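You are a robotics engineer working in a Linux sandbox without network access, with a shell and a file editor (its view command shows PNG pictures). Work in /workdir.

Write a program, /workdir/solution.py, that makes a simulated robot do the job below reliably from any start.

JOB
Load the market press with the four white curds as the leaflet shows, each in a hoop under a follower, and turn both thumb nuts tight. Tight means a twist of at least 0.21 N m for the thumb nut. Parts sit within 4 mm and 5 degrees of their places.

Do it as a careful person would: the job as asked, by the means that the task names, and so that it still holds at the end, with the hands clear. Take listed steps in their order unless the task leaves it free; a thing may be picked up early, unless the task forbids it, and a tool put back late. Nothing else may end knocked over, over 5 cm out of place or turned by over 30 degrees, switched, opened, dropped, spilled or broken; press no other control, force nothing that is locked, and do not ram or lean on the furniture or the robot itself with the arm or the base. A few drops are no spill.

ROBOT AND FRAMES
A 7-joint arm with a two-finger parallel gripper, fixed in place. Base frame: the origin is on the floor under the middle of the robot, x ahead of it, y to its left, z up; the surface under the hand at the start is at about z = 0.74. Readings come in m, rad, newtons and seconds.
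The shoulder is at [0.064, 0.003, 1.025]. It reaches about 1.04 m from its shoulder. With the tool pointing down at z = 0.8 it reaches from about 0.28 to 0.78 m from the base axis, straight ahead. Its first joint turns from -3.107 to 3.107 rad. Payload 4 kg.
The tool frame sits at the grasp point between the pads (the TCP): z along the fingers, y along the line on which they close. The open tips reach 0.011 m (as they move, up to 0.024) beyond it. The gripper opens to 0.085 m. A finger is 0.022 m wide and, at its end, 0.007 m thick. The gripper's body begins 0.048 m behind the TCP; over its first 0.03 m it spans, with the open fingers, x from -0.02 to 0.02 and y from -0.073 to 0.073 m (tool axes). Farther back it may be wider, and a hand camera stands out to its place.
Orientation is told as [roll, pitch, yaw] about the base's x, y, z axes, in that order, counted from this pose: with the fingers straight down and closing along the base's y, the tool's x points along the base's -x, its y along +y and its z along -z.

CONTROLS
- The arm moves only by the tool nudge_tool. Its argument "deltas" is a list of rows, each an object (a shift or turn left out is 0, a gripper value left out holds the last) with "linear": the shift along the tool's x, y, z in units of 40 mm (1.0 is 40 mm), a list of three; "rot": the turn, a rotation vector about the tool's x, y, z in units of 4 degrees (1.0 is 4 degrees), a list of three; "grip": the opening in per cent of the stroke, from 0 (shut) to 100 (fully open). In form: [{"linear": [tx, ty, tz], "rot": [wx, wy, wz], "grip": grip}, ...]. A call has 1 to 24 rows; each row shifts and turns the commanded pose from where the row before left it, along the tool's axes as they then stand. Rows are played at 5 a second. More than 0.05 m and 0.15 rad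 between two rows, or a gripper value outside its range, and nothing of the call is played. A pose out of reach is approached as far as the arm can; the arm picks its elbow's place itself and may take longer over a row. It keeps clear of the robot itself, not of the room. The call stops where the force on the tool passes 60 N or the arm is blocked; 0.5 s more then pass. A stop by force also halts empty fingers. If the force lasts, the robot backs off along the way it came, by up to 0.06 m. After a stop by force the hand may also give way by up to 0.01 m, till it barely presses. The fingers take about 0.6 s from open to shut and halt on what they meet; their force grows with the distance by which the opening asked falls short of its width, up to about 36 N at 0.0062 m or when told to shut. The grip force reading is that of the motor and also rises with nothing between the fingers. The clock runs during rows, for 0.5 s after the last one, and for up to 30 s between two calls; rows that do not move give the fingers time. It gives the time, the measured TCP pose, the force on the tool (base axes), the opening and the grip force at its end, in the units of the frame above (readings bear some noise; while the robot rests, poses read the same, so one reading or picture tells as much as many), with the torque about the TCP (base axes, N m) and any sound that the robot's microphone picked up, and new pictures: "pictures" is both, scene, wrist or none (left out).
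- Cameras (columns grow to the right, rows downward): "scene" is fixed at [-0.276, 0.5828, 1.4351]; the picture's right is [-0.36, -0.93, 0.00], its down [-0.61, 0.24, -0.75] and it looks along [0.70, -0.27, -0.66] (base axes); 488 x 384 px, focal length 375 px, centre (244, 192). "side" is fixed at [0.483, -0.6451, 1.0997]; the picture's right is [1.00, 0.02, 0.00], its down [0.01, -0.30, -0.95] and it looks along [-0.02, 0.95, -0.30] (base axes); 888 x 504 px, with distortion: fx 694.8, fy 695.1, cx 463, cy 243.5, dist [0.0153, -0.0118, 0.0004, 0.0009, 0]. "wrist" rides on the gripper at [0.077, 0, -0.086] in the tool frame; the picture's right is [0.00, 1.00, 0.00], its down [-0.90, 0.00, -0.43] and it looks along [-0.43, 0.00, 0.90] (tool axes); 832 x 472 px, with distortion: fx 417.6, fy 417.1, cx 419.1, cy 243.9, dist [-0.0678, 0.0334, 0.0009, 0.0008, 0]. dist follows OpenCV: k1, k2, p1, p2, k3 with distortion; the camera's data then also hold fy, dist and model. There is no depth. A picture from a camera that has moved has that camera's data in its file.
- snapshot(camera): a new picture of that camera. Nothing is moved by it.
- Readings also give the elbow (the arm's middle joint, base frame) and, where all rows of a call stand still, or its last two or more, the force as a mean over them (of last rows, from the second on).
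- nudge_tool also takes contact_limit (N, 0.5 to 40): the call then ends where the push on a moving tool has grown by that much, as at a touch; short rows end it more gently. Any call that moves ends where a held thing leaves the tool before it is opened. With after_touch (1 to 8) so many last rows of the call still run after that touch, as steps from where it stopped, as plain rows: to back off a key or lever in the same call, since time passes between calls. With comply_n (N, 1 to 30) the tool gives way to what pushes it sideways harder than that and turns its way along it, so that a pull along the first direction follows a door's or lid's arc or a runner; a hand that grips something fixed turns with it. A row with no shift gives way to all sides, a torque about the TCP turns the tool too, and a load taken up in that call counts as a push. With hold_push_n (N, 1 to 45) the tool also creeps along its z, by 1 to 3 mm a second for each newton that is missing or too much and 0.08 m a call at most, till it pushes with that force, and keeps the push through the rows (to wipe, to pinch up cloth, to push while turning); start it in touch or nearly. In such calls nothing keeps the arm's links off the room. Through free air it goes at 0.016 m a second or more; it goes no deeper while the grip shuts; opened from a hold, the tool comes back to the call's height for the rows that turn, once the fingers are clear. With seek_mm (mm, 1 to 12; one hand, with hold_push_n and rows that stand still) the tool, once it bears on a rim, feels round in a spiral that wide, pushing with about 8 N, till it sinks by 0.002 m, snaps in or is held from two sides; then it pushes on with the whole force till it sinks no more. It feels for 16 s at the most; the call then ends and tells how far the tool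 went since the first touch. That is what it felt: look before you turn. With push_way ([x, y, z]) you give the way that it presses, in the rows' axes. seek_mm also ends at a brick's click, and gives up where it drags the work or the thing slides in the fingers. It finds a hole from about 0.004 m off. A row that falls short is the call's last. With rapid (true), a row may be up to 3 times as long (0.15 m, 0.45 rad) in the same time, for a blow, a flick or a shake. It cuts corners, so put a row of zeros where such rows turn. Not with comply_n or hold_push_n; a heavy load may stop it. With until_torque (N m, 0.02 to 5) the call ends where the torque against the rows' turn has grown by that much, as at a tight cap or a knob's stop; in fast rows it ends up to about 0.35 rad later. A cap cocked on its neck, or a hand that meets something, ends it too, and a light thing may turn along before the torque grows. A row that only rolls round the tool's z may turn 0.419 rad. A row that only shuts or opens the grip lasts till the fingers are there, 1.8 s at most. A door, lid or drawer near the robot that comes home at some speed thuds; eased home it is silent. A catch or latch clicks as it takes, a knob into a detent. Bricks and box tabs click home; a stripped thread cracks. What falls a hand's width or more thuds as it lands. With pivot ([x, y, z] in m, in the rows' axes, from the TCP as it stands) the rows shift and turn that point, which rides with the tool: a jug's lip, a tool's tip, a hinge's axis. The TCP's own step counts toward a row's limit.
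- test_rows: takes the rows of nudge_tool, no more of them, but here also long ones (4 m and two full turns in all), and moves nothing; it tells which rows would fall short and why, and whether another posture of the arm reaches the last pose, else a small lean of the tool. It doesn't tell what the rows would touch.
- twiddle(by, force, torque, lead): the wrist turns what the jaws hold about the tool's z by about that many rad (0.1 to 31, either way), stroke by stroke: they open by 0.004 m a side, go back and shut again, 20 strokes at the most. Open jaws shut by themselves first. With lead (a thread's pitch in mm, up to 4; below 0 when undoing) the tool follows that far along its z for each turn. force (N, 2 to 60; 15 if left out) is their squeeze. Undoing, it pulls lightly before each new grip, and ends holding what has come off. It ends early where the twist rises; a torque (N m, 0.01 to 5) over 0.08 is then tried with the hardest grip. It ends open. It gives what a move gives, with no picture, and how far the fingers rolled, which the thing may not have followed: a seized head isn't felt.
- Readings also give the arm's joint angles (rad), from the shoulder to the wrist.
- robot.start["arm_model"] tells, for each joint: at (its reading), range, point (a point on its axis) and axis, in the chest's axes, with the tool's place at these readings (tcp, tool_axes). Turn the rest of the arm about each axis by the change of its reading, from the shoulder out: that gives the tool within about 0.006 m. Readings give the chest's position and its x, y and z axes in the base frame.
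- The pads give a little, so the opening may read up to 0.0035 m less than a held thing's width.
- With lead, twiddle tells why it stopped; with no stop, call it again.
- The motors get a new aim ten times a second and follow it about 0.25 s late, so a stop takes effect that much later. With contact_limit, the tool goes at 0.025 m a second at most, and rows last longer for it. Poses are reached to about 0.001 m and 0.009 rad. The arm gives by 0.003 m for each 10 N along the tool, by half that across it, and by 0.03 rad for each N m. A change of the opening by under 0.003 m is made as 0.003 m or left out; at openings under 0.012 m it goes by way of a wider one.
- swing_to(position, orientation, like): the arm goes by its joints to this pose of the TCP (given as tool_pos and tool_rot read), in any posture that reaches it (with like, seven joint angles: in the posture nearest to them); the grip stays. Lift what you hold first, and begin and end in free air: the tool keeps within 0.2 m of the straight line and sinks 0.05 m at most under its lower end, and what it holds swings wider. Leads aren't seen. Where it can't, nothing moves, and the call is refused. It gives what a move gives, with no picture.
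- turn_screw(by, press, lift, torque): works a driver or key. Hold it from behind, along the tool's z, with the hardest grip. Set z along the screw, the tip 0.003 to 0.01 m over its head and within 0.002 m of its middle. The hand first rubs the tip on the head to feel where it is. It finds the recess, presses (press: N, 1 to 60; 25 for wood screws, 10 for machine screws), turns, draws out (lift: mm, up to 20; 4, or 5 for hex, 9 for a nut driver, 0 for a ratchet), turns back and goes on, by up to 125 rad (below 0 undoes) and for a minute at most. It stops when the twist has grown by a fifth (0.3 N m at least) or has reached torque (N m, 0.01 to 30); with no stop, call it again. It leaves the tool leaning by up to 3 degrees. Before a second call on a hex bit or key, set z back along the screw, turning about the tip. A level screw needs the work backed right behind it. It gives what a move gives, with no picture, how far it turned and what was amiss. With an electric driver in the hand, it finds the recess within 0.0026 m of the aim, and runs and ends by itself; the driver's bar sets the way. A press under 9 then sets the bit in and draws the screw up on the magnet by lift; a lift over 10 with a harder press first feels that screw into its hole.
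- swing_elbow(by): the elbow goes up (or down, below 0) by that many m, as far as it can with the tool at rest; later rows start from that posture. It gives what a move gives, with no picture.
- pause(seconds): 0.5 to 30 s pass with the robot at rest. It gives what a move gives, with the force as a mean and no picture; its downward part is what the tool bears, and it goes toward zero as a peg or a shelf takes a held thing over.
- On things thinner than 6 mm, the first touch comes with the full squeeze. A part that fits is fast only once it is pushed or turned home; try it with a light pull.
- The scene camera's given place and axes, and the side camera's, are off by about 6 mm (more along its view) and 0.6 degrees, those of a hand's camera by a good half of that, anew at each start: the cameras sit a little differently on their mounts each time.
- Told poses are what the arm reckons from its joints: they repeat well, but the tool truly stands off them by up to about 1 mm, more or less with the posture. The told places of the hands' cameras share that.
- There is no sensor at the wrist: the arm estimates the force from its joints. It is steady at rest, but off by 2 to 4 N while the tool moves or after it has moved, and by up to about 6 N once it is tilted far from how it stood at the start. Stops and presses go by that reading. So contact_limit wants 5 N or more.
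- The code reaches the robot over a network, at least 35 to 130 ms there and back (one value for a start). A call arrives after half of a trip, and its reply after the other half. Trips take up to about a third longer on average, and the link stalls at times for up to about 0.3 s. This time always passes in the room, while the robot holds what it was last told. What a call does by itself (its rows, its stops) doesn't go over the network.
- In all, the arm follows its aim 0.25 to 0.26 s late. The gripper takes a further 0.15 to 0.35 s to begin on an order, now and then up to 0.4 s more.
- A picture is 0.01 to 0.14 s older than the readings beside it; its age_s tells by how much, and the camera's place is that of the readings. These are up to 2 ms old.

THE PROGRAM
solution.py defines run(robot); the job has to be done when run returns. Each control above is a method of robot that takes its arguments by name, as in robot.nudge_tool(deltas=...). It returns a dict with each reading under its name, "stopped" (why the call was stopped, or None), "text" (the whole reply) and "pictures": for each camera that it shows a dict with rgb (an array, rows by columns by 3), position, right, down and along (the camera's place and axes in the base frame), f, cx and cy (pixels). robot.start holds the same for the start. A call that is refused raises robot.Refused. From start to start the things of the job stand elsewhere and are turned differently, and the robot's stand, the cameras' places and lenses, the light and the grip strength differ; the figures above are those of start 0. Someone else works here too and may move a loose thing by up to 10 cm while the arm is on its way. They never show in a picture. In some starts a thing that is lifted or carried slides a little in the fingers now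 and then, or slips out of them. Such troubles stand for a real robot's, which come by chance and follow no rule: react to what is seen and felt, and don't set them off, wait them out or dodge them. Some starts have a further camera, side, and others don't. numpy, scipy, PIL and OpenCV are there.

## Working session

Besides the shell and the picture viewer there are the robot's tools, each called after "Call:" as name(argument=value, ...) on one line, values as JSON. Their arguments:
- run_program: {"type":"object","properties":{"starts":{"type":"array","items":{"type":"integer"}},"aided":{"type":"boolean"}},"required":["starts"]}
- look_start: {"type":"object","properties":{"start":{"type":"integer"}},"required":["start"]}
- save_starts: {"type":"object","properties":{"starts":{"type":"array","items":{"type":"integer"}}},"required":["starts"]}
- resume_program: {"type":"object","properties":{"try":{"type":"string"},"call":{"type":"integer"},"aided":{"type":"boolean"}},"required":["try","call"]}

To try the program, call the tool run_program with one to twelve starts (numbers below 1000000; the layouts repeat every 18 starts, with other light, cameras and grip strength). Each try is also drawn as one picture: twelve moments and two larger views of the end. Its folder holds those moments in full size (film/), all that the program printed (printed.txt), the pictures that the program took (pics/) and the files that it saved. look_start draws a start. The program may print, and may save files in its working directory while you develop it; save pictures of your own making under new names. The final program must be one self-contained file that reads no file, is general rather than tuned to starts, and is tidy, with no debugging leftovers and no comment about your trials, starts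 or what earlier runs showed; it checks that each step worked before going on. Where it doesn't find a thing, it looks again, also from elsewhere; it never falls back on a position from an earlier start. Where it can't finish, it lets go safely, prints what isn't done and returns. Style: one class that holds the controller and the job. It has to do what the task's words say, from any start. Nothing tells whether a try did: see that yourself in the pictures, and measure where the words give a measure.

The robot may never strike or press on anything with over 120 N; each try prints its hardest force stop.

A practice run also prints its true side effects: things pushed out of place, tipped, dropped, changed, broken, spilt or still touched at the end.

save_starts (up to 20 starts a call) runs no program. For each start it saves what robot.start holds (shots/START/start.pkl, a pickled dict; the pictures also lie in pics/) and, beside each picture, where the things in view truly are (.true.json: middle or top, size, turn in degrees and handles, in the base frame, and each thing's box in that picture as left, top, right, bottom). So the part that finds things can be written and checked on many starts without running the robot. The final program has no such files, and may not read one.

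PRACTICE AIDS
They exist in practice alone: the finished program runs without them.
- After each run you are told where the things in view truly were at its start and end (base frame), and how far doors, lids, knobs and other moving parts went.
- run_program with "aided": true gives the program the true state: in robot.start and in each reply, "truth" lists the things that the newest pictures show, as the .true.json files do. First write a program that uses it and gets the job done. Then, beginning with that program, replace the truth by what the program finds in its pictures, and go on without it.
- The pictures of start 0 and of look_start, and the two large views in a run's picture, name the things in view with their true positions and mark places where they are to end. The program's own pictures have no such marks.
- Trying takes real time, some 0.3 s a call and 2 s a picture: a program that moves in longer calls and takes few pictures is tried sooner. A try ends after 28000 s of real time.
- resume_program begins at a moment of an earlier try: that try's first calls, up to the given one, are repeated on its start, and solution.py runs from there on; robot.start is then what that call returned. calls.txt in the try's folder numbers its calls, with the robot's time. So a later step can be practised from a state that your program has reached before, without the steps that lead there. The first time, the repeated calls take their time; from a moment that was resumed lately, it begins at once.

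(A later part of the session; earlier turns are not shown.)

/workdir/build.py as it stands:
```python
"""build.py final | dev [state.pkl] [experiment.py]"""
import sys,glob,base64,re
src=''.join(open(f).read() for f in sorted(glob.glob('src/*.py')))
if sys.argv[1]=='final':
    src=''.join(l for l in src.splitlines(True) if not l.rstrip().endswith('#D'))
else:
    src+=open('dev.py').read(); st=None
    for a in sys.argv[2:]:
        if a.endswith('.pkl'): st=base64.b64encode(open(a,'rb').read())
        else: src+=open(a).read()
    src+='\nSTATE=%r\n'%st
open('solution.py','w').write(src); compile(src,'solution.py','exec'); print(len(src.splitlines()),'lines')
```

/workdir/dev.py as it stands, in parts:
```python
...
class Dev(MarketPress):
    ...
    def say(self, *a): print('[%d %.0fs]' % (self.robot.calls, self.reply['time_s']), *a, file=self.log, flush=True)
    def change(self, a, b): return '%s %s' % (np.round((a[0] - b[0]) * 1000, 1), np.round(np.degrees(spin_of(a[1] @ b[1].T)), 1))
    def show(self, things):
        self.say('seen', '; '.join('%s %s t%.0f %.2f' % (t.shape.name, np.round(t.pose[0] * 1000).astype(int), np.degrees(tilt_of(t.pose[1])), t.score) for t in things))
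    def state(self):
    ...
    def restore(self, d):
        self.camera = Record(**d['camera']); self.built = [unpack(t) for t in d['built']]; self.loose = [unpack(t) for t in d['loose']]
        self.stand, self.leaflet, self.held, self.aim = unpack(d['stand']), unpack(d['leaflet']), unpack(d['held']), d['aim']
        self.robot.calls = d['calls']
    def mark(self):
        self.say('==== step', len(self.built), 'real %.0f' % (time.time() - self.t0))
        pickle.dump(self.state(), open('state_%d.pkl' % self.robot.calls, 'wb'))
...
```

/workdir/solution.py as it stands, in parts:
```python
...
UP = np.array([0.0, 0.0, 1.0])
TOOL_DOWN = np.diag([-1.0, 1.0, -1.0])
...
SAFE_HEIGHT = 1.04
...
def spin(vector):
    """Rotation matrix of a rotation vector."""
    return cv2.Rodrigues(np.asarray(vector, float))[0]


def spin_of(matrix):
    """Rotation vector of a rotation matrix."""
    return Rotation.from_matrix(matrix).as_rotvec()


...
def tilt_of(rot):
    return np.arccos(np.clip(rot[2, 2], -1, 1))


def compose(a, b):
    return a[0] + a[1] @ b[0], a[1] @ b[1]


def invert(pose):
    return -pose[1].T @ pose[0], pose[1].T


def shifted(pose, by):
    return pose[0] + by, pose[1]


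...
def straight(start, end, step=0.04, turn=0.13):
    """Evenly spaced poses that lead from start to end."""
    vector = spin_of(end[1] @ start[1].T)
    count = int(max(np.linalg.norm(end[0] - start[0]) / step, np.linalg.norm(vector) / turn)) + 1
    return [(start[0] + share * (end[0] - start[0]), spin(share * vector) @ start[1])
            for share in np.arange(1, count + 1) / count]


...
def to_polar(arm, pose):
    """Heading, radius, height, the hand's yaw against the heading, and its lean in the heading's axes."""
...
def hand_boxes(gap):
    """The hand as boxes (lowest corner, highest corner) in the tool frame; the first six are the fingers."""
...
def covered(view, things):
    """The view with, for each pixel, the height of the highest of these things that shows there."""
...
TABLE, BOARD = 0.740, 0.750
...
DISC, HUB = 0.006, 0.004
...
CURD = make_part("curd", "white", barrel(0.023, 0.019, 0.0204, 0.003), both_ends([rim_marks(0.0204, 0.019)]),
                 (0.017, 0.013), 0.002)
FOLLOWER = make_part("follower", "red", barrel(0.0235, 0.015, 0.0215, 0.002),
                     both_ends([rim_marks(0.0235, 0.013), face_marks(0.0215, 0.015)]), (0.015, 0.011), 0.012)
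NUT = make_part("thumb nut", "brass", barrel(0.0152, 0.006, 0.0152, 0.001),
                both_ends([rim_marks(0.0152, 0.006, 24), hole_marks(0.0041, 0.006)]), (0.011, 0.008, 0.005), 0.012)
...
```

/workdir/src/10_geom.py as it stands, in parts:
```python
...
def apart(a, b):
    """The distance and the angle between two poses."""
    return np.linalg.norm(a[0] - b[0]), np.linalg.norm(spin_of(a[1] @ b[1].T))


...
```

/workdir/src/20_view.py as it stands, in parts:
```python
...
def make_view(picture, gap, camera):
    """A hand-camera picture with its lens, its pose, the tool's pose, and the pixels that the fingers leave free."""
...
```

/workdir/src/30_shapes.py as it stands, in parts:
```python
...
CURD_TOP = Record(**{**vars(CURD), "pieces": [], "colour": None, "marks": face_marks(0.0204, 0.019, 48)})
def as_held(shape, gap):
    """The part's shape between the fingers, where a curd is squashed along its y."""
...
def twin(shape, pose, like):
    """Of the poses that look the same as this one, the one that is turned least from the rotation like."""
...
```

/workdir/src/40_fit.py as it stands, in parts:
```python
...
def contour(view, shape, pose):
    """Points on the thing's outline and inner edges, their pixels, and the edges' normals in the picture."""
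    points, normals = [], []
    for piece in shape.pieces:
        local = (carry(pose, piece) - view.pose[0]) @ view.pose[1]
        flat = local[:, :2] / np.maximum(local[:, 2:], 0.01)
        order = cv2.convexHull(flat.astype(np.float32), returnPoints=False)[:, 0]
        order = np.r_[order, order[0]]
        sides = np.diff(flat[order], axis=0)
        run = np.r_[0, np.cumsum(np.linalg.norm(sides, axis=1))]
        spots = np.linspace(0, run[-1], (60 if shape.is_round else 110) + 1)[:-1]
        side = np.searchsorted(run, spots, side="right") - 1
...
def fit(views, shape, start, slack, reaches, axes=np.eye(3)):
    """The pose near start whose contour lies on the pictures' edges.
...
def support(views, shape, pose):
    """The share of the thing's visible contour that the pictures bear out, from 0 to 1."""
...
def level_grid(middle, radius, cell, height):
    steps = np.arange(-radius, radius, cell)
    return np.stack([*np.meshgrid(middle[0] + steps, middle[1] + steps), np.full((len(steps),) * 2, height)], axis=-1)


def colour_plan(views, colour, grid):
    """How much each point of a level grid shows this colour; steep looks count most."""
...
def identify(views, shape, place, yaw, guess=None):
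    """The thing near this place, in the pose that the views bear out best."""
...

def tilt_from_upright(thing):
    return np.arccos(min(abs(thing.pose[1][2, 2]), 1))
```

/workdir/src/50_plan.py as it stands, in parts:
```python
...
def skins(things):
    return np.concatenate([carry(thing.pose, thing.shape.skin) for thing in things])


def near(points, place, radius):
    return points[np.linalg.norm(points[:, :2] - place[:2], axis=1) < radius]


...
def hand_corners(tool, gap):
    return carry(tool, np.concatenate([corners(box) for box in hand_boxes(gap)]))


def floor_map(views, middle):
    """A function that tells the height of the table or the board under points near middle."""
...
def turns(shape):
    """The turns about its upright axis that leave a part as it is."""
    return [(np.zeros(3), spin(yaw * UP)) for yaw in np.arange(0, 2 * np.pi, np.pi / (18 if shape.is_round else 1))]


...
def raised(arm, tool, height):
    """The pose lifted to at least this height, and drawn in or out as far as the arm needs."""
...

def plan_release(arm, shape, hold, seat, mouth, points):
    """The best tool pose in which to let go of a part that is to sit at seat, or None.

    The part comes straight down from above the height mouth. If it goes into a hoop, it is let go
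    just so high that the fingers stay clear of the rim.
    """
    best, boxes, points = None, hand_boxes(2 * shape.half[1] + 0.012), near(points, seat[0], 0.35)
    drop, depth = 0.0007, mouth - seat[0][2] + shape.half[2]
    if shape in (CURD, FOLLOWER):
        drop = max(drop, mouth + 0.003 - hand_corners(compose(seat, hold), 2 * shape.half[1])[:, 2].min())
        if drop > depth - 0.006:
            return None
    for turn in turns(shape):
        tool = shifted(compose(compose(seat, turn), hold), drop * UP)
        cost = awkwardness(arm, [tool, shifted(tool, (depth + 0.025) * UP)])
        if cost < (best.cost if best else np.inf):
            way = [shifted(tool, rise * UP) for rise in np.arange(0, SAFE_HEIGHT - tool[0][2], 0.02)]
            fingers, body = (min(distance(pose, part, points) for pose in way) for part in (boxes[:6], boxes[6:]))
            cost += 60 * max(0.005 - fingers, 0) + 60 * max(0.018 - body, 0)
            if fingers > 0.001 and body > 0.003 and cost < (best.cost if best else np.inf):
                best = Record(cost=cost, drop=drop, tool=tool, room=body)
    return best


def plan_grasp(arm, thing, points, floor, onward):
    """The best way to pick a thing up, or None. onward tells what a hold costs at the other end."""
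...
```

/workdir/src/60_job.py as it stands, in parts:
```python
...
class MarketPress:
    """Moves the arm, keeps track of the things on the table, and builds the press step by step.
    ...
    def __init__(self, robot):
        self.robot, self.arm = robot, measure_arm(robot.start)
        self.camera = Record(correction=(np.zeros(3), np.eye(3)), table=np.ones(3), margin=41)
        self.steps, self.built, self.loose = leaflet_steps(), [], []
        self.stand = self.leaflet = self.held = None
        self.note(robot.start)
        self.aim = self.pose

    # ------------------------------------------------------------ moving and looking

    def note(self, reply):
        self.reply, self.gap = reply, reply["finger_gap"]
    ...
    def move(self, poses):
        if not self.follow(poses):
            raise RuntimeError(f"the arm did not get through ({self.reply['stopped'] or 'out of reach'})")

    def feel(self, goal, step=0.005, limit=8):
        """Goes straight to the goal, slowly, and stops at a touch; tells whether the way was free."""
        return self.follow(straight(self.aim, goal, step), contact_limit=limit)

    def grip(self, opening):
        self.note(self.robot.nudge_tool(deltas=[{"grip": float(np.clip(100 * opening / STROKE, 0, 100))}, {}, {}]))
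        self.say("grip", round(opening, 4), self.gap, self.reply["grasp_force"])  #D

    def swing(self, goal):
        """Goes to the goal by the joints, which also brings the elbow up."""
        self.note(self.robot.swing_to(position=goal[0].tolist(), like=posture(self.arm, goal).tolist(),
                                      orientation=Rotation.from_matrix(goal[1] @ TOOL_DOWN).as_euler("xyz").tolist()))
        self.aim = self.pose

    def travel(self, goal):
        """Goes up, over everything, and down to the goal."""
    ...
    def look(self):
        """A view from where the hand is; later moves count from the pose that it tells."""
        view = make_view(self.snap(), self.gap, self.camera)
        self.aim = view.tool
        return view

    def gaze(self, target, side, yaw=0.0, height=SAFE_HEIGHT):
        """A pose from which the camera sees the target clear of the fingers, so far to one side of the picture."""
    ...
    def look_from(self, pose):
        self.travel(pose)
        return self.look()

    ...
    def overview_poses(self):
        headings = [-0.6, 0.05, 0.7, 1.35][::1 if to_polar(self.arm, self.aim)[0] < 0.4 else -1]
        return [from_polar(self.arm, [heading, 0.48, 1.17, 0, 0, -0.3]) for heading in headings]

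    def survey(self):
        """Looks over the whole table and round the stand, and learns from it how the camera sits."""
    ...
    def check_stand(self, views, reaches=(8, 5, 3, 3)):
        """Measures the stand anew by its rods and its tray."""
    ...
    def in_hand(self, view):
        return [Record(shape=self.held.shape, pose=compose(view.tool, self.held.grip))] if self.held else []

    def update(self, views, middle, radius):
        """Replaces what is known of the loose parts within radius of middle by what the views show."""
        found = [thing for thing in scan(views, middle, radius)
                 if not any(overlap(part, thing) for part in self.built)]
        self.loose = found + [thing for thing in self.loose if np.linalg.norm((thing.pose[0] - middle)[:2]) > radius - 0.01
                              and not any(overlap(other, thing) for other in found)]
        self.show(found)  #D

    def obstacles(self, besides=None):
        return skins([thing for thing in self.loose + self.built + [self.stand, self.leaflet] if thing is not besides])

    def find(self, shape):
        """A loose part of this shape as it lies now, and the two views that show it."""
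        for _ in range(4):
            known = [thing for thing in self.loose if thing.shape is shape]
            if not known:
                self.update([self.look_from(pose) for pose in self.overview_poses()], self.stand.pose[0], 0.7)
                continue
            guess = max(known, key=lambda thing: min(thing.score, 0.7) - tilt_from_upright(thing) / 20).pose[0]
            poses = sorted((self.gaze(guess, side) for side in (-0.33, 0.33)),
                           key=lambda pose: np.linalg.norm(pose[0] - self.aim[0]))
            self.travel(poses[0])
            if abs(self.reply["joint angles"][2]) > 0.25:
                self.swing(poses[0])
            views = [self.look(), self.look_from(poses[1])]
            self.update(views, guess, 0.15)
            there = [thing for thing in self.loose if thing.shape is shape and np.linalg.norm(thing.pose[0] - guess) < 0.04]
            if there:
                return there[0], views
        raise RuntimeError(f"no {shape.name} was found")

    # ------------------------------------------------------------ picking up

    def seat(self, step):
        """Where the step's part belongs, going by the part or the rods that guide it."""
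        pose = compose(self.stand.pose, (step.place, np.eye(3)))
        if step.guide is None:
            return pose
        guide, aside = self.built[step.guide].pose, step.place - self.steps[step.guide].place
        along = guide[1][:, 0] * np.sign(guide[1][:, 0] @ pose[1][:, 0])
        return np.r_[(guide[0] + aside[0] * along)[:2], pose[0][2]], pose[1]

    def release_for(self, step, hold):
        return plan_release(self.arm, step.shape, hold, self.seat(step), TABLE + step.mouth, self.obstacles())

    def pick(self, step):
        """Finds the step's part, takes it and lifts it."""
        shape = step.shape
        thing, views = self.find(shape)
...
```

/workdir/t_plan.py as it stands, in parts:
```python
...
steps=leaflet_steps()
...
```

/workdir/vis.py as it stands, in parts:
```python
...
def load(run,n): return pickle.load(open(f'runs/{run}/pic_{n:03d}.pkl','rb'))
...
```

View /workdir/v/a.png

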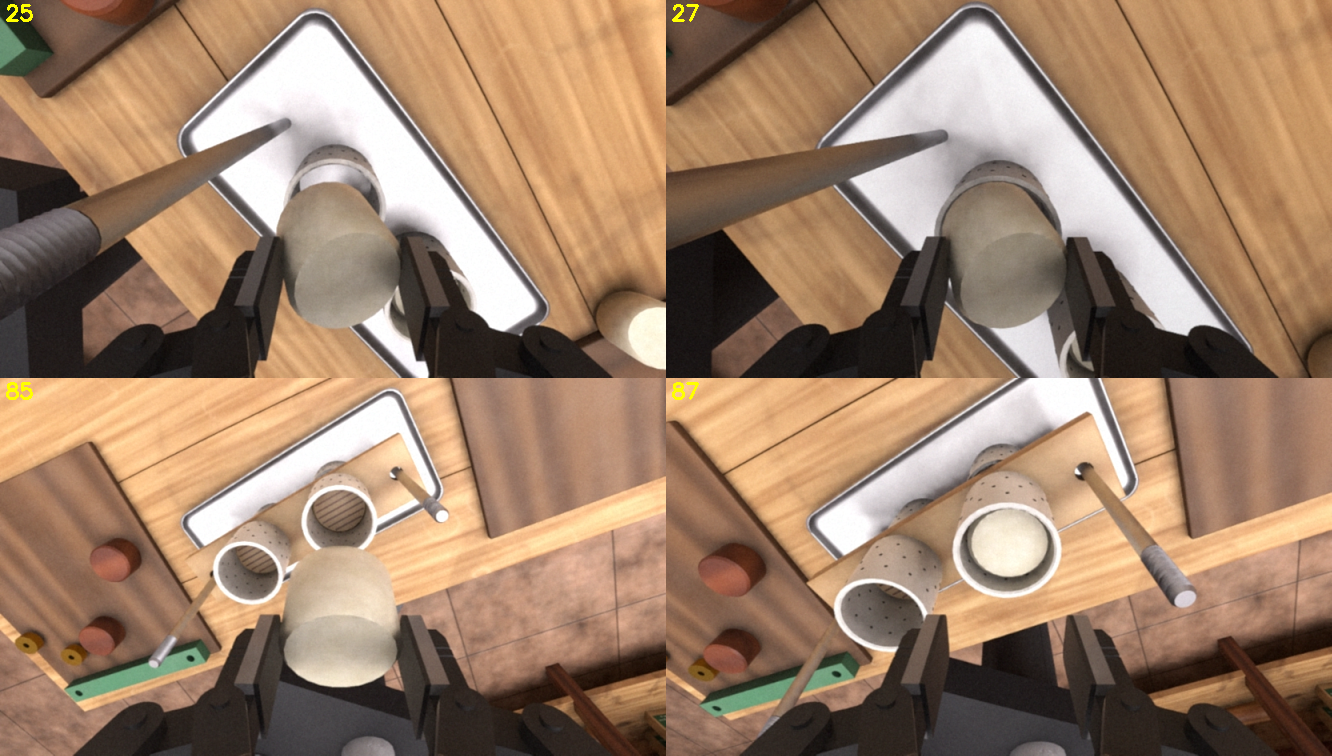

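```bash
cd /workdir && python3 - <<'E'
p='src/60_job.py'; s=open(p).read()
a=s.index('    def obstacles(self')
s=s[:a]+'''    def obstacles(self, besides=None):
        return skins([thing for thing in self.loose + self.built + [self.stand, self.leaflet] if thing is not besides])

    def look_round(self):
        """Looks over the whole table anew."""
        self.update([self.look_from(pose) for pose in self.overview_poses()], self.stand.pose[0], 0.7)

    def look_at(self, target):
        """Two views of the target from above."""
        poses = sorted((self.gaze(target, side) for side in (-0.33, 0.33)),
                       key=lambda pose: np.linalg.norm(pose[0] - self.aim[0]))
        self.travel(poses[0])
        if abs(self.reply["joint angles"][2]) > 0.25:
            self.swing(poses[0])
        return [self.look(), self.look_from(poses[1])]

    def find(self, step):
        """The loose part that is easiest to use for this step as it lies now, and two views that show it."""
        def effort(thing):
            grasp = self.grasp_for(step, thing, self.overview)
            return (grasp.cost if grasp else 20) + 60 * max(0.7 - thing.score, 0) + 2 * thing.failures

        for _ in range(5):
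            known = [thing for thing in self.loose if thing.shape is step.shape]
            if not known:
                self.look_round()
                continue
            guess = (min(known, key=effort) if known[1:] else known[0]).pose[0]
            views = self.look_at(guess)
            self.update(views, guess, 0.15)
            for thing in self.loose:
                if thing.shape is step.shape and np.linalg.norm(thing.pose[0] - guess) < 0.03:
                    return thing, views
        raise RuntimeError(f"no {step.shape.name} was found")

    # ------------------------------------------------------------ picking up

    def seat(self, step):
        """Where the step's part belongs, going by the part or the rods that guide it."""
        pose = compose(self.stand.pose, (step.place, np.eye(3)))
        if step.guide is None:
            return pose
        guide, aside = self.built[step.guide].pose, step.place - self.steps[step.guide].place
        along = guide[1][:, 0] * np.sign(guide[1][:, 0] @ pose[1][:, 0])
        return np.r_[(guide[0] + aside[0] * along)[:2], pose[0][2]], pose[1]

    def release_for(self, step, hold, besides=None):
        return plan_release(self.arm, step.shape, hold, self.seat(step), TABLE + step.mouth, self.obstacles(besides))

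    def grasp_for(self, step, thing, views):
        """The best grasp, counting what it costs to put the part in place with it, or else to take it anew."""
        costs = {}

        def onward(hold):
            if id(hold) not in costs:
                release = self.release_for(step, hold, thing)
                costs[id(hold)] = release.cost if release else 4.0
            return costs[id(hold)]

        return plan_grasp(self.arm, thing, self.obstacles(thing), floor_map(views, thing.pose[0]), onward)

    def approach(self, step, thing, views):
        """Brings the open hand close to the thing and looks at it from there; gives the grasp."""
        shape, far = thing.shape, views
        for number in range(3):
            grasp = self.grasp_for(step, thing, far)
            if grasp is None:
                raise RuntimeError(f"the hand does not get at the {shape.name}")
            self.say("grasp", shape.name, round(grasp.cost, 2), round(grasp.room, 4), grasp.opening, to_polar(self.arm, grasp.tool), grasp.hold[0], spin_of(TOOL_DOWN @ grasp.hold[1]))  #D
            self.travel(grasp.start)
            self.grip(grasp.opening)
            views = [self.look()] + views
            seen = identify(views, shape, thing.pose[0], np.arctan2(*thing.pose[1][1::-1, 0]), thing.pose)
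            pose, planned = twin(shape, seen.pose, thing.pose[1]), thing.pose
            self.say("close", self.change(pose, thing.pose), round(seen.score, 2), round(support(views[:1], shape, pose), 2))  #D
            if support(views[:1], shape, pose) < 0.45 or apart(pose, planned)[0] > 0.012:
                raise RuntimeError(f"the {shape.name} is not where it was")
            thing.pose = pose
            if apart(pose, planned)[1] < 0.07:
                grasp.tool, grasp.start = (compose(pose, compose(invert(planned), tool)) for tool in (grasp.tool, grasp.start))
                return grasp
        raise RuntimeError(f"the {shape.name} could not be made out")

    def pick(self, step):
        """Finds the step's part, takes it and lifts it."""
        shape = step.shape
        thing, views = self.find(step)
        thing.failures += 1
        grasp = self.approach(step, thing, views)
        self.move(straight(self.aim, grasp.start))
        if not self.feel(grasp.tool):
            raise RuntimeError(f"the hand met something on its way to the {shape.name}")
        planned = compose(grasp.tool, invert(grasp.hold))
        view = self.look()
        pose = fit([view], shape, planned, (0.003, 0.003, 0.001, 0.02, 0.02, 0.02), (20, 12, 8, 5, 3, 3))
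        self.say("between", self.change(pose, planned), round(support([view], shape, pose), 2))  #D
        if support([view], shape, pose) < 0.4 or apart(pose, planned)[0] > 0.004:
            raise RuntimeError(f"the {shape.name} is not between the fingers")
        self.grip(2 * shape.half[1] - shape.squeeze)
        if not self.gripping(shape):
            self.grip(grasp.opening)
            raise RuntimeError(f"the fingers did not shut on the {shape.name}")
        self.loose = [other for other in self.loose if other is not thing]
        self.held = Record(shape=shape, grip=invert(grasp.hold))
        self.move(straight(self.aim, shifted(self.aim, 0.05 * UP), 0.01))
        self.check_grip(self.look())

    def gripping(self, shape):
        """Whether the opening is that of fingers which hold such a part."""
        return -(0.008 if shape is CURD else 0.0024) < self.gap - 2 * shape.half[1] < 0.003

    def check_grip(self, view):
        """Measures how the part sits in the hand."""
        shape, best = self.held.shape, None
        model, last = as_held(shape, self.gap), compose(view.tool, self.held.grip)
        slack = (0.01, 0.002, 0.01, 0.1 if shape is CURD else 0.02, 0.3, 0.02)
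        for ahead, down, pitch in ((0, 0, 0), (0, 0.007, 0), (0, -0.007, 0), (0.008, 0.004, 0), (-0.008, 0.004, 0),
                                   (0, 0.003, 0.25), (0, 0.003, -0.25)):
            start = last[0] + view.tool[1] @ (ahead, 0, down), spin(pitch * view.tool[1][:, 1]) @ last[1]
            for reaches in ((5, 3, 3), (30, 30, 20, 12, 8, 5, 3, 3)):
                pose = fit([view], model, start, slack, reaches, view.tool[1])
                score = support([view], model, pose)
                if best is None or score > best[0] + 0.03:
                    best = score, compose(invert(view.tool), pose)
            if best[0] > 0.72:
                break
        self.say("in hand", self.change(best[1], self.held.grip), round(best[0], 2), best[1][0] * 1000, self.gap)  #D
        if not self.gripping(shape) or shape is CURD and best[0] < 0.5:
            self.held = None
            raise RuntimeError(f"the {shape.name} slipped out of the fingers")
        self.held.grip = best[1]

    # ------------------------------------------------------------ putting in place

    def check_guide(self, step, views):
        """Measures anew what the step's part has to find."""
        if step.guide is None:
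            return self.check_stand(views)
        guide = self.built[step.guide]
        others = [thing for thing in self.built + [self.stand] if thing is not guide]
        views = [covered(view, others + self.in_hand(view)) for view in views]
        pose = fit(views, guide.shape, guide.pose, (0.005, 0.005, 0.0005, 0.005, 0.005, 0.05), (8, 5, 3, 3))
        score = support(views, guide.shape, pose)
        self.say("guide", self.change(pose, guide.pose), round(score, 2))  #D
        if score < 0.35:
            raise RuntimeError(f"the {guide.shape.name} in the press is not where it was")
        guide.pose = pose

    def line_up(self, step, release):
        """Brings the part just over its seat; gives the tool's pose for letting go."""
        shape = step.shape
        self.say("release", round(release.cost, 2), round(release.room, 4), round(release.drop, 4), to_polar(self.arm, release.tool))  #D
        over = shifted(release.tool, (SAFE_HEIGHT - release.tool[0][2]) * UP)
        if step.guide is None:
            ahead = 0.0 if shape is NUT else 0.04
            spots = [compose(over, (np.array([ahead, side, -0.02]), np.eye(3))) for side in (-0.12, 0.12)]
        else:
            spots = [over]
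        views = [self.look_from(raised(self.arm, spot, SAFE_HEIGHT)) for spot in spots]
        for rise in (0.02, 0.008, 0.008, 0.008, 0.008):
            self.check_grip(views[-1])
            self.check_guide(step, views)
            tool = self.tool_for(step, release)
            bottom = self.seat(step)[0][2] + release.drop - shape.half[2] - HUB * (shape is NUT)
            hover = shifted(tool, (TABLE + step.mouth + rise - bottom) * UP)
            self.say("error", self.change(hover, self.aim))  #D
            if apart(hover, self.aim)[0] < 0.002 and apart(hover, self.aim)[1] < 0.03:
                self.move(straight(self.aim, hover))
                return tool
            over = raised(self.arm, hover, self.aim[0][2])
            self.move(straight(self.aim, over) + straight(over, hover, 0.03))
            views.append(self.look())
        raise RuntimeError(f"the {shape.name} could not be lined up")

    def tool_for(self, step, release):
        """The tool pose, next to the planned one, that has the part as it is now held upright over its seat."""
        seat = twin(step.shape, self.seat(step), release.tool[1] @ self.held.grip[1])
        return compose(shifted(seat, release.drop * UP), invert(self.held.grip))

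    def let_go(self):
        """Opens the fingers a little and draws the hand up."""
        width, self.held = 2 * self.held.shape.half[1], None
        self.grip(width + 0.012)
        self.move(straight(self.aim, shifted(self.aim, 0.04 * UP), 0.01))

    def put(self, step):
        """Lowers the held part onto its seat and lets go of it."""
        shape = step.shape
        release = self.release_for(step, invert(self.held.grip))
        if release is None:
            self.set_aside()
            raise RuntimeError(f"the {shape.name} had to be set down for a new hold")
        tool = self.line_up(step, release)
        free = self.feel(tool)
        self.say("lowered", free, self.change(self.pose, tool), self.reply["ft_force"])  #D
        view = self.look()
        self.check_grip(view)
        above = (compose(view.tool, self.held.grip)[0] - self.seat(step)[0])[2] - release.drop
        self.say("above", round(above * 1000, 1))  #D
        if above > 0.0035:
            raise RuntimeError(f"the {shape.name} caught on its way down")
        self.let_go()
        if not self.accept(step, [self.look(), self.look_from(raised(self.arm, self.aim, SAFE_HEIGHT))]):
            raise RuntimeError(f"the {shape.name} does not sit in its place")

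    def accept(self, step, views):
        """Counts the step as done if the views show its part in its place."""
        seat, inside = self.seat(step), step.shape is CURD
        model = CURD_TOP if inside else step.shape
        others = [thing for thing in self.built + [self.stand] if not (inside and thing is self.built[step.guide])]
        views = [covered(view, others) for view in views]
        pose = fit(views, model, seat, (0.005, 0.005, 0.003, 0.1, 0.1, 0.05), (8, 5, 3, 3))
        score, (shift, turn) = support(views, model, pose), apart(twin(model, pose, seat[1]), seat)
        self.say("placed", self.change(pose, seat), round(score, 2))  #D
        if score < 0.45 or shift > 0.004 or turn > 0.085:
            return False
        self.built.append(Record(shape=step.shape, pose=(np.r_[pose[0][:2], seat[0][2]], seat[1])))
        return True

    def set_aside(self):
        """Stands the held part upright on a free spot of the table."""
        shape, points = self.held.shape, self.obstacles()
        for seat in free_spots(self.overview, shape, points, self.aim[0]):
            release = plan_release(self.arm, shape, invert(self.held.grip), seat, None, points)
            if release and release.cost < 0.5:
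                self.travel(shifted(release.tool, 0.04 * UP))
                self.feel(release.tool)
                self.let_go()
                self.loose.append(Record(shape=shape, pose=seat, score=1.0, failures=0))
                return
        raise RuntimeError(f"there is no room to set the {shape.name} down")

    # ------------------------------------------------------------ the whole job

    def get_clear(self):
        """Takes the hand up from where a step broke off, with the part if it still has it."""
        if self.held:
            self.check_grip(self.look())
        elif self.aim[0][2] < SAFE_HEIGHT - 0.03:
            self.move(straight(self.aim, shifted(self.aim, -0.05 * self.aim[1][:, 2]), 0.015))
        self.move(straight(self.aim, raised(self.arm, self.aim, SAFE_HEIGHT), 0.02))

    def build(self, step):
        """Gets one part into its place, whatever happens on the way."""
        missing = troubled = False
        for _ in range(8):
            try:
                if troubled:
                    self.get_clear()
                if missing and not self.held:
                    if self.accept(step, self.look_at(self.seat(step)[0])):
                        return
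                    self.look_round()
                    missing = False
                if not self.held:
                    self.pick(step)
                missing = True
                return self.put(step)
            except RuntimeError as mishap:
                print(f"Trying again: {mishap}.")
                self.say("MISHAP", mishap)  #D
                missing, troubled = missing or "slipped" in str(mishap), True
        raise RuntimeError(f"the {step.shape.name} could not be put in its place")

    def run(self):
        self.survey()
        self.resume()

    def resume(self):
        for step in self.steps[len(self.built):-2]:
            self.mark()  #D
            self.build(step)
        self.mark()  #D


def run(robot):
    MarketPress(robot).run()
'''
s=s.replace('''                self.aim = self.pose
                return False
''','''                self.aim = self.pose
                if self.held and "left the tool" in (self.reply["stopped"] or ""):
                    raise RuntimeError(f"the {self.held.shape.name} slipped in the fingers")
                return False
''')
s=s.replace('''        self.loose = found + [thing for thing in self.loose if''','''        for thing in found:
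            thing.failures = sum(other.failures for other in self.loose if apart(other.pose, thing.pose)[0] < 0.01)
        self.loose = found + [thing for thing in self.loose if''')
open(p,'w').write(s)

p='src/50_plan.py'; s=open(p).read()
a=s.index('def plan_release('); b=s.index('    for turn in turns(shape):\n        tool = shifted')
s=s[:a]+'''def free_spots(views, shape, points, start):
    """Upright poses of a part on bare table and clear of the points, those nearest to start first."""
    cell = 0.01
    grid = level_grid(np.array([0.35, 0.05]), 0.7, cell, TABLE)
    bare = (colour_plan(views, "wood", grid) > 0.6).astype(np.uint8)
    column, row = np.clip(np.round((points[:, :2] - grid[0, 0, :2]) / cell).astype(int), 0, len(bare) - 1).T
    bare[row, column] = 0
    spots = grid[cv2.distanceTransform(bare, cv2.DIST_L2, 5) * cell > shape.half[0] + 0.025]
    spots = spots[np.abs(np.linalg.norm(spots[:, :2], axis=1) - 0.58) < 0.14]
    spots = spots[np.argsort(np.linalg.norm(spots - start, axis=1))[:600:15]] - shape.skin[:, 2].min() * UP
    return [(spot, spin(np.arctan2(spot[1], spot[0]) * UP)) for spot in spots]


def plan_release(arm, shape, hold, seat, mouth, points):
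    """The best tool pose in which to let go of a part that is to sit at seat, or None.

    The part comes straight down from above the height mouth, which is None on the bare table.
    If it goes into a hoop, it is let go just so high that the fingers stay clear of the rim.
    """
    best, boxes, points = None, hand_boxes(2 * shape.half[1] + 0.012), near(points, seat[0], 0.35)
    lowest = hand_corners(compose(seat, hold), 2 * shape.half[1] - 0.004)[:, 2].min()
    drop, depth = 0.0007, mouth - seat[0][2] + shape.half[2] if mouth else 0.02
    if mouth and shape in (CURD, FOLLOWER):
        drop = max(drop, mouth + 0.003 - lowest)
    if drop > max(depth - 0.006, 0.001) or lowest < TABLE + 0.0005:
        return None
    if mouth and shape is NUT and tilt_of(hold[1] @ TOOL_DOWN) > 0.1:
        return None
'''+s[b:]
open(p,'w').write(s)
p='src/40_fit.py'; s=open(p).read()
s=s.replace("""    points, normals = [], []
    for piece in shape.pieces:""","""    points, normals = [], []
    for piece in shape.pieces:""")
s=s[:s.index('\n\ndef tilt_from_upright')]
open(p,'w').write(s)
E
sed -i 's/t.score) for t in things))/t.score) for t in things))/' dev.py && python3 build.py dev && python3 -m pyflakes solution.py | head; cat t_plan.py | head -40
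```

```text
1385 lines
from tv import *
import truth
SH={'drain plank':PLANK,'pressing bar':BAR,'cheese hoop':HOOP,'white curd':CURD,'wooden follower':FOLLOWER}
steps=leaflet_steps()
for s in map(int,sys.argv[1:]):
    st=pickle.load(open(f'shots/{s}/start.pkl','rb')); arm=measure_arm(st); T=truth.things(s); loose=[]
    for t in T:
        c=np.array(t['centre']); R=spin(np.radians(t['yaw'])*UP)
        if t['name']=='press stand': stand=Record(shape=STAND,pose=(c-0.11*UP,R))
        elif t['name'] in SH:
            if t['tilt']>3: c[2]=0.75+t['size'][2]/2
            loose.append(Record(shape=SH[t['name']],pose=(c-0.003*UP*(t['name']=='drain plank'),R)))
    built=[]; out=[]; t0=time.time()
    for step in steps:
        seat=compose(stand.pose,(step.place,np.eye(3))); rim=TABLE+step.mouth
        P=skins(built+[stand])
        def onward(h):
            r=plan_release(arm,step.shape,h,seat,rim,P); return r.cost if r else 4
        c=[t for t in loose if t.shape is step.shape]
        if c:
            g=plan_grasp(arm,c[0],skins([t for t in loose if t is not c[0]]+[stand]),lambda p:np.full(len(p),BOARD),onward); loose=[t for t in loose if t is not c[0]]
            if g is None: out.append(step.shape.name[:2]+':NONE(r%.2f)'%np.hypot(*(c[0].pose[0]-arm.shoulder)[:2]))
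            else:
                r=plan_release(arm,step.shape,g.hold,seat,rim,P)
                if g.cost>0.6: out.append('%s:%.1f p%.0f x%.0f rm%.0f/%s'%(step.shape.name[:2],g.cost,np.degrees(spin_of(TOOL_DOWN@g.hold[1])[1]),g.hold[0][0]*1000,g.room*1000,r and round(r.room*1000)))
        else:
            c=onward(holds(step.shape)[0][1])
            if c>0.4: out.append(step.shape.name[:2]+' rel %.1f'%c)
        built.append(Record(shape=step.shape,pose=seat))
    print(s,'%.0fs'%(time.time()-t0),' | '.join(out))
python3.13: No module named pyflakes
```

```bash
cd /workdir && python3 - <<'E'
p='src/60_job.py'; s=open(p).read()
a=s.index('    def build(self'); b=s.index('    def run(self)')
s=s[:a]+'''    def build(self, step):
        """Gets one part into its place, whatever happens on the way."""
        for attempt in range(8):
            try:
                if attempt:
                    self.get_clear()
                if self.taken and not self.held:
                    if self.accept(step, self.look_at(self.seat(step)[0])):
                        return
                    self.look_round()
                    self.taken = False
                if not self.held:
                    self.pick(step)
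                return self.put(step)
            except RuntimeError as mishap:
                print(f"Trying again: {mishap}.")
                self.say("MISHAP", mishap)  #D
        raise RuntimeError(f"the {step.shape.name} could not be put in its place")

'''+s[b:]
s=s.replace("        self.held = Record(shape=shape, grip=invert(grasp.hold))\n","        self.held, self.taken = Record(shape=shape, grip=invert(grasp.hold)), True\n")
s=s.replace("seat[0][2]], seat[1])))\n        return True","seat[0][2]], seat[1])))\n        self.taken = False\n        return True")
s=s.replace("failures=0))\n                return","failures=0))\n                self.taken = False\n                return")
s=s.replace("self.leaflet = self.held = None\n","self.leaflet = self.held = None\n        self.taken = False\n")
open(p,'w').write(s)
s=open('dev.py').read()
s=s.replace("        self.robot.calls = d['calls']\n","""        self.robot.calls = d['calls']
        self.overview = [make_view({**p, 'rgb': cv2.imdecode(p['png'], 1)}, p['gap'], self.camera) for p in d.get('overview', [])]
""")
open('dev.py','w').write(s)
s=open('build.py').read()
s=s.replace("st=base64.b64encode(open(a,'rb').read())","""
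            import pickle,os,cv2
            d=pickle.load(open(a,'rb')); d['overview']=[]
            for n in range(8):
                f=os.path.dirname(a)+'/pic_%03d.pkl'%n; p=pickle.load(open(f,'rb')); p.pop('state'); p.pop('truth')
                p['png']=cv2.imencode('.jpg',cv2.imdecode(p['png'],1),[cv2.IMWRITE_JPEG_QUALITY,60])[1]; d['overview'].append(p)
            st=base64.b64encode(pickle.dumps(d))""")
open('build.py','w').write(s)
E
python3 build.py dev; cat > lg.py <<'E'
"""lg.py RUNPREFIX : summary of logs"""
import sys,glob,re,numpy as np,collections
for d in sorted(glob.glob(f'runs/{sys.argv[1]}*')):
    L=open(d+'/log.txt').read().splitlines(); step=0; n=0; out=[]
    for l in L:
        if '==== step' in l: step=int(l.split()[4])
        m=re.search(r'\] pic (\d+)',l)
        if m: n=int(m.group(1))
        if 'MISHAP' in l or 'Error' in l: out.append(f'   s{step} p{n} '+l[:150].replace('MISHAP ',''))
    print(d[5:],'steps',step,L[-1][:40]); print('\n'.join(out[:int(sys.argv[2]) if sys.argv[2:] else 6])) if out else None
E
```

```text
1386 lines
```

Call:
run_program(starts=[0,1,2,3,5], aided=true)

```text
start 0: the program ran to its end; ended at 842 s after 639 calls; force stops 0; side effects: qp curd2 broken; picture: runs/010_start0/film.png
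truly, at the start (base frame, m): press stand middle [0.432, 0.246, 0.85], turned 142.0 degrees; drain plank middle [0.684, 0.037, 0.76], turned 45.0 degrees; cheese hoop middle [0.245, 0.637, 0.777], turned -50.0 degrees; white curd middle [0.546, -0.007, 0.769], turned -132.0 degrees; wooden follower middle [0.37, 0.47, 0.765], turned 17.0 degrees; cheese hoop middle [0.169, 0.567, 0.777], turned -47.0 degrees; white curd middle [0.52, 0.055, 0.769], turned 143.0 degrees; wooden follower middle [0.289, 0.439, 0.765], turned -47.0 degrees; drain plank middle [0.745, -0.024, 0.76], turned 45.0 degrees; cheese hoop middle [0.347, 0.583, 0.774], turned 95.0 degrees; white curd middle [0.628, 0.097, 0.769], turned -101.0 degrees; wooden follower middle [0.242, 0.369, 0.765], turned -133.0 degrees; cheese hoop middle [0.214, 0.501, 0.777], turned -121.0 degrees; white curd middle [0.645, 0.217, 0.765], turned -20.0 degrees; wooden follower middle [0.166, 0.444, 0.765], turned -47.0 degrees; pressing bar middle [0.113, 0.395, 0.76], turned -47.0 degrees
truly, at the end (base frame, m): press stand middle [0.432, 0.246, 0.85], turned 142.0 degrees; drain plank middle [0.432, 0.247, 0.847], turned -38.0 degrees; cheese hoop middle [0.464, 0.22, 0.878], turned -123.0 degrees; white curd middle [0.401, 0.272, 0.788], turned 1.0 degrees; wooden follower middle [0.464, 0.22, 0.91], turned -21.0 degrees; cheese hoop middle [0.466, 0.221, 0.79], turned -25.0 degrees; white curd middle [0.463, 0.22, 0.876], turned 153.0 degrees; wooden follower middle [0.466, 0.221, 0.822], turned -104.0 degrees; drain plank middle [0.433, 0.247, 0.759], turned -38.0 degrees; cheese hoop middle [0.399, 0.273, 0.878], turned 126.0 degrees; white curd middle [0.465, 0.222, 0.788], turned -109.0 degrees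; wooden follower middle [0.399, 0.274, 0.91], turned -178.0 degrees; cheese hoop middle [0.4, 0.273, 0.79], turned -180.0 degrees; white curd middle [0.398, 0.273, 0.876], turned 39.0 degrees; wooden follower middle [0.401, 0.273, 0.822], turned -25.0 degrees; pressing bar middle [0.433, 0.246, 0.935], turned 142.0 degrees
Trying again: the hoop is not where it was.

start 1: the program ran to its end; ended at 833 s after 640 calls; force stops 0; side effects: none; picture: runs/010_start1/film.png
truly, at the start (base frame, m): press stand middle [0.43, 0.305, 0.85], turned -130.0 degrees; drain plank middle [0.67, 0.041, 0.76], turned 37.0 degrees; cheese hoop middle [0.22, 0.674, 0.773], turned -82.0 degrees; white curd middle [0.617, -0.082, 0.769], turned 36.0 degrees; wooden follower middle [0.396, 0.539, 0.765], turned 89.0 degrees; cheese hoop middle [0.191, 0.549, 0.777], turned -38.0 degrees; white curd middle [0.58, 0.095, 0.769], turned -53.0 degrees; wooden follower middle [0.329, 0.44, 0.765], turned -38.0 degrees; drain plank middle [0.789, 0.026, 0.76], turned -138.0 degrees; cheese hoop middle [0.335, 0.589, 0.777], turned -132.0 degrees; white curd middle [0.642, 0.142, 0.769], turned -53.0 degrees; wooden follower middle [0.281, 0.356, 0.765], turned 65.0 degrees; cheese hoop middle [0.088, 0.513, 0.773], turned -144.0 degrees; white curd middle [0.508, 0.073, 0.769], turned 146.0 degrees; wooden follower middle [0.206, 0.427, 0.765], turned -38.0 degrees; pressing bar middle [0.161, 0.371, 0.76], turned -38.0 degrees
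truly, at the end (base frame, m): press stand middle [0.43, 0.305, 0.85], turned -130.0 degrees; drain plank middle [0.431, 0.307, 0.759], turned 49.0 degrees; cheese hoop middle [0.457, 0.338, 0.878], turned -123.0 degrees; white curd middle [0.403, 0.273, 0.876], turned 87.0 degrees; wooden follower middle [0.403, 0.274, 0.91], turned 67.0 degrees; cheese hoop middle [0.403, 0.274, 0.878], turned -131.0 degrees; white curd middle [0.458, 0.338, 0.788], turned 27.0 degrees; wooden follower middle [0.403, 0.274, 0.822], turned -90.0 degrees; drain plank middle [0.43, 0.306, 0.847], turned -130.0 degrees; cheese hoop middle [0.404, 0.275, 0.79], turned 147.0 degrees; white curd middle [0.456, 0.338, 0.876], turned -23.0 degrees; wooden follower middle [0.458, 0.338, 0.822], turned 95.0 degrees; cheese hoop middle [0.458, 0.338, 0.79], turned -106.0 degrees; white curd middle [0.403, 0.275, 0.788], turned 143.0 degrees; wooden follower middle [0.457, 0.338, 0.91], turned -68.0 degrees; pressing bar middle [0.43, 0.305, 0.935], turned -131.0 degrees
Trying again: the hoop is not where it was.

start 2: the program ran to its end; ended at 1033 s after 759 calls; force stops 0; side effects: none; picture: runs/010_start2/film.png
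truly, at the start (base frame, m): press stand middle [0.493, -0.011, 0.85], turned -26.0 degrees; drain plank middle [0.443, -0.339, 0.76], turned 1.0 degrees; cheese hoop middle [0.581, 0.386, 0.777], turned 117.0 degrees; white curd middle [0.324, -0.245, 0.769], turned -89.0 degrees; wooden follower middle [0.607, 0.165, 0.762], turned -83.0 degrees; cheese hoop middle [0.488, 0.354, 0.777], turned -96.0 degrees; white curd middle [0.402, -0.243, 0.769], turned -89.0 degrees; wooden follower middle [0.525, 0.167, 0.765], turned -79.0 degrees; drain plank middle [0.446, -0.426, 0.76], turned 1.0 degrees; cheese hoop middle [0.565, 0.258, 0.777], turned -96.0 degrees; white curd middle [0.474, -0.265, 0.769], turned -49.0 degrees; wooden follower middle [0.386, 0.187, 0.765], turned -96.0 degrees; cheese hoop middle [0.48, 0.267, 0.777], turned -96.0 degrees; white curd middle [0.587, -0.22, 0.769], turned -33.0 degrees; wooden follower middle [0.378, 0.262, 0.765], turned 100.0 degrees; pressing bar middle [0.322, 0.282, 0.76], turned -96.0 degrees
truly, at the end (base frame, m): press stand middle [0.493, -0.011, 0.85], turned -26.0 degrees; drain plank middle [0.492, -0.011, 0.759], turned -26.0 degrees; cheese hoop middle [0.529, -0.03, 0.878], turned 69.0 degrees; white curd middle [0.452, 0.007, 0.876], turned -36.0 degrees; wooden follower middle [0.453, 0.007, 0.91], turned -78.0 degrees; cheese hoop middle [0.53, -0.03, 0.79], turned -32.0 degrees; white curd middle [0.529, -0.03, 0.876], turned -62.0 degrees; wooden follower middle [0.53, -0.03, 0.822], turned -86.0 degrees; drain plank middle [0.491, -0.012, 0.847], turned -26.0 degrees; cheese hoop middle [0.455, 0.008, 0.79], turned -128.0 degrees; white curd middle [0.454, 0.009, 0.788], turned -5.0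 degrees; wooden follower middle [0.53, -0.03, 0.91], turned -130.0 degrees; cheese hoop middle [0.453, 0.007, 0.878], turned -113.0 degrees; white curd middle [0.531, -0.03, 0.788], turned 24.0 degrees; wooden follower middle [0.455, 0.008, 0.822], turned 93.0 degrees; pressing bar middle [0.493, -0.011, 0.935], turned 154.0 degrees
Trying again: the plank slipped in the fingers.
Trying again: the plank slipped out of the fingers.
Trying again: the hoop slipped in the fingers.
Trying again: the hoop slipped out of the fingers.
Trying again: the curd caught on its way down.
Trying again: the curd slipped in the fingers.
Trying again: the follower slipped in the fingers.
Trying again: the follower slipped out of the fingers.

start 3: the program ran to its end; ended at 40 s after 26 calls; force stops 0; side effects: none; picture: runs/010_start3/film.png
truly, at the start (base frame, m): press stand middle [0.461, -0.074, 0.85], turned -61.0 degrees; drain plank middle [0.544, -0.401, 0.76], turned -176.0 degrees; cheese hoop middle [0.519, 0.349, 0.777], turned -147.0 degrees; white curd middle [0.313, -0.277, 0.769], turned -26.0 degrees; wooden follower middle [0.57, 0.127, 0.762], turned 40.0 degrees; cheese hoop middle [0.434, 0.323, 0.777], turned -90.0 degrees; white curd middle [0.297, -0.401, 0.769], turned 143.0 degrees; wooden follower middle [0.255, 0.376, 0.761], turned -169.0 degrees; drain plank middle [0.426, -0.483, 0.76], turned 5.0 degrees; cheese hoop middle [0.572, 0.242, 0.774], turned 78.0 degrees; white curd middle [0.402, -0.306, 0.769], turned 8.0 degrees; wooden follower middle [0.367, 0.139, 0.765], turned 156.0 degrees; cheese hoop middle [0.434, 0.235, 0.777], turned -90.0 degrees; white curd middle [0.573, -0.304, 0.766], turned -27.0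 degrees; wooden follower middle [0.348, 0.235, 0.765], turned -90.0 degrees; pressing bar middle [0.251, 0.174, 0.758], turned 100.0 degrees
truly, at the end (base frame, m): press stand middle [0.461, -0.074, 0.85], turned -61.0 degrees; drain plank middle [0.544, -0.401, 0.76], turned -176.0 degrees; cheese hoop middle [0.519, 0.349, 0.777], turned -147.0 degrees; white curd middle [0.313, -0.277, 0.769], turned -26.0 degrees; wooden follower middle [0.57, 0.127, 0.762], turned 40.0 degrees; cheese hoop middle [0.434, 0.323, 0.777], turned -90.0 degrees; white curd middle [0.297, -0.401, 0.769], turned 143.0 degrees; wooden follower middle [0.255, 0.376, 0.761], turned -169.0 degrees; drain plank middle [0.426, -0.483, 0.76], turned 5.0 degrees; cheese hoop middle [0.572, 0.242, 0.774], turned 78.0 degrees; white curd middle [0.402, -0.306, 0.769], turned 8.0 degrees; wooden follower middle [0.367, 0.139, 0.765], turned 156.0 degrees; cheese hoop middle [0.434, 0.235, 0.777], turned -90.0 degrees; white curd middle [0.573, -0.304, 0.766], turned -27.0 degrees; wooden follower middle [0.348, 0.235, 0.765], turned -90.0 degrees; pressing bar middle [0.251, 0.174, 0.758], turned 100.0 degrees
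RuntimeError: the stand is not where it was

start 5: the program ran to its end; ended at 1449 s after 920 calls; force stops 0; side effects: qp curd0 broken; qp curd3 broken; picture: runs/010_start5/film.png
truly, at the start (base frame, m): press stand middle [0.365, 0.404, 0.85], turned -132.0 degrees; drain plank middle [0.621, 0.122, 0.76], turned 49.0 degrees; cheese hoop middle [0.143, 0.712, 0.777], turned 91.0 degrees; white curd middle [0.404, 0.106, 0.766], turned -178.0 degrees; wooden follower middle [0.332, 0.576, 0.765], turned 130.0 degrees; cheese hoop middle [0.048, 0.657, 0.774], turned 179.0 degrees; white curd middle [0.534, 0.131, 0.769], turned -114.0 degrees; wooden follower middle [0.227, 0.509, 0.765], turned -44.0 degrees; drain plank middle [0.705, 0.091, 0.76], turned -128.0 degrees; cheese hoop middle [0.278, 0.659, 0.773], turned 172.0 degrees; white curd middle [0.558, 0.236, 0.769], turned 26.0 degrees; wooden follower middle [0.191, 0.444, 0.765], turned 166.0 degrees; cheese hoop middle [0.164, 0.571, 0.777], turned -44.0 degrees; white curd middle [0.631, 0.292, 0.769], turned 79.0 degrees; wooden follower middle [0.115, 0.492, 0.765], turned -150.0 degrees; pressing bar middle [0.054, 0.457, 0.76], turned -44.0 degrees
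truly, at the end (base frame, m): press stand middle [0.365, 0.404, 0.85], turned -132.0 degrees; drain plank middle [0.366, 0.405, 0.847], turned 48.0 degrees; cheese hoop middle [0.395, 0.436, 0.79], turned 39.0 degrees; white curd middle [0.4, 0.101, 0.765], turned 180.0 degrees; wooden follower middle [0.332, 0.576, 0.765], turned 130.0 degrees; cheese hoop middle [0.395, 0.437, 0.878], turned 107.0 degrees; white curd middle [0.336, 0.373, 0.876], turned -106.0 degrees; wooden follower middle [0.338, 0.372, 0.822], turned -27.0 degrees; drain plank middle [0.366, 0.404, 0.759], turned -132.0 degrees; cheese hoop middle [0.337, 0.373, 0.878], turned -69.0 degrees; white curd middle [0.394, 0.435, 0.788], turned 149.0 degrees; wooden follower middle [0.395, 0.437, 0.822], turned 105.0 degrees; cheese hoop middle [0.338, 0.373, 0.79], turned -125.0 degrees; white curd middle [0.34, 0.371, 0.788], turned 141.0 degrees; wooden follower middle [0.115, 0.492, 0.765], turned -150.0 degrees; pressing bar middle [0.054, 0.457, 0.76], turned -44.0 degrees
Trying again: the curd slipped out of the fingers.
Trying again: the curd caught on its way down.
Trying again: the curd had to be set down for a new hold.
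Trying again: the curd caught on its way down.
Trying again: the curd had to be set down for a new hold.
Trying again: the curd is not where it was.
Trying again: the curd slipped out of the fingers.
Trying again: the curd slipped in the fingers.
Trying again: the curd slipped out of the fingers.
Trying again: no curd was found.
Trying again: no curd was found.
Trying again: no curd was found.
Trying again: no curd was found.
Trying again: the curd is not between the fingers.
RuntimeError: the curd could not be put in its place
```

```bash
cd /workdir && python3 lg.py 010 20; cat runs/010_start3/log.txt | head -12 | cut -c1-150; for s in 0 1 2; do grep -A1 "grip 0.041 " runs/010_start$s/log.txt | grep grip | cut -c1-60 | tr '\n' ' '; echo; done
```

```text
010_start0 steps 15 [639 842s] end real 1303
   s9 p111 [394 546s] the hoop is not where it was
010_start1 steps 15 [640 833s] end real 1277
   s1 p22 [80 138s] the hoop is not where it was
010_start2 steps 15 [759 1033s] end real 1574
   s0 p12 [47 91s] the plank slipped in the fingers
   s0 p13 [49 92s] the plank slipped out of the fingers
   s2 p47 [170 272s] the hoop slipped in the fingers
   s2 p48 [172 274s] the hoop slipped out of the fingers
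   s3 p74 [260 393s] the curd caught on its way down
   s3 p75 [265 406s] the curd slipped in the fingers
   s6 p109 [383 557s] the follower slipped in the fingers
   s6 p110 [385 558s] the follower slipped out of the fingers
010_start3 steps 0 [26 40s] end real 57
   s0 p7     raise RuntimeError("the stand is not where it was")
   s0 p7 RuntimeError: the stand is not where it was
010_start5 steps 11 [920 1449s] end real 2115
   s3 p46 [165 257s] the curd slipped out of the fingers
   s4 p72 [255 382s] the curd caught on its way down
   s4 p73 [262 395s] the curd had to be set down for a new hold
   s4 p82 [295 439s] the curd caught on its way down
   s4 p83 [302 453s] the curd had to be set down for a new hold
   s4 p86 [314 476s] the curd is not where it was
   s11 p173 [620 884s] the curd slipped out of the fingers
   s11 p187 [669 968s] the curd slipped in the fingers
   s11 p188 [671 969s] the curd slipped out of the fingers
   s11 p208 [737 1082s] no curd was found
   s11 p224 [788 1167s] no curd was found
   s11 p238 [835 1262s] no curd was found
   s11 p250 [878 1365s] no curd was found
   s11 p262 [920 1449s] the curd is not between the fingers
   s11 p262     raise RuntimeError(f"the {step.shape.name} could not be put in its place")
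   s11 p262 RuntimeError: the curd could not be put in its place
[5 11s] pic 0
[8 15s] pic 1
[11 18s] pic 2
[14 22s] pic 3
[17 27s] pic 4
[20 31s] pic 5
[23 36s] pic 6
[26 40s] pic 7
[26 40s] stand [ 1.7 -1.2 -0.1] [ 0. -0.  0.] 0.42
[26 40s] Traceback (most recent call last):
  File "solution.py", line 1379, in run
    EXPERIMENT(job)
[163 252s] grip 0.041 0.0413 0.5 [201 298s] grip 0.041 0.04 2.6 [456 623s] grip 0.041 0.0416 1.8 [494 668s] grip 0.041 0.04 3.6 
[175 263s] grip 0.041 0.0416 1.7 [213 308s] grip 0.041 0.0416 2.1 [461 627s] grip 0.041 0.0419 2.1 [499 670s] grip 0.041 0.0412 1.9 
[244 376s] grip 0.041 0.0416 2.3 [303 454s] grip 0.041 0.0416 1.5 [579 815s] grip 0.041 0.0416 1.7 [617 861s] grip 0.041 0.042 0.7 
```

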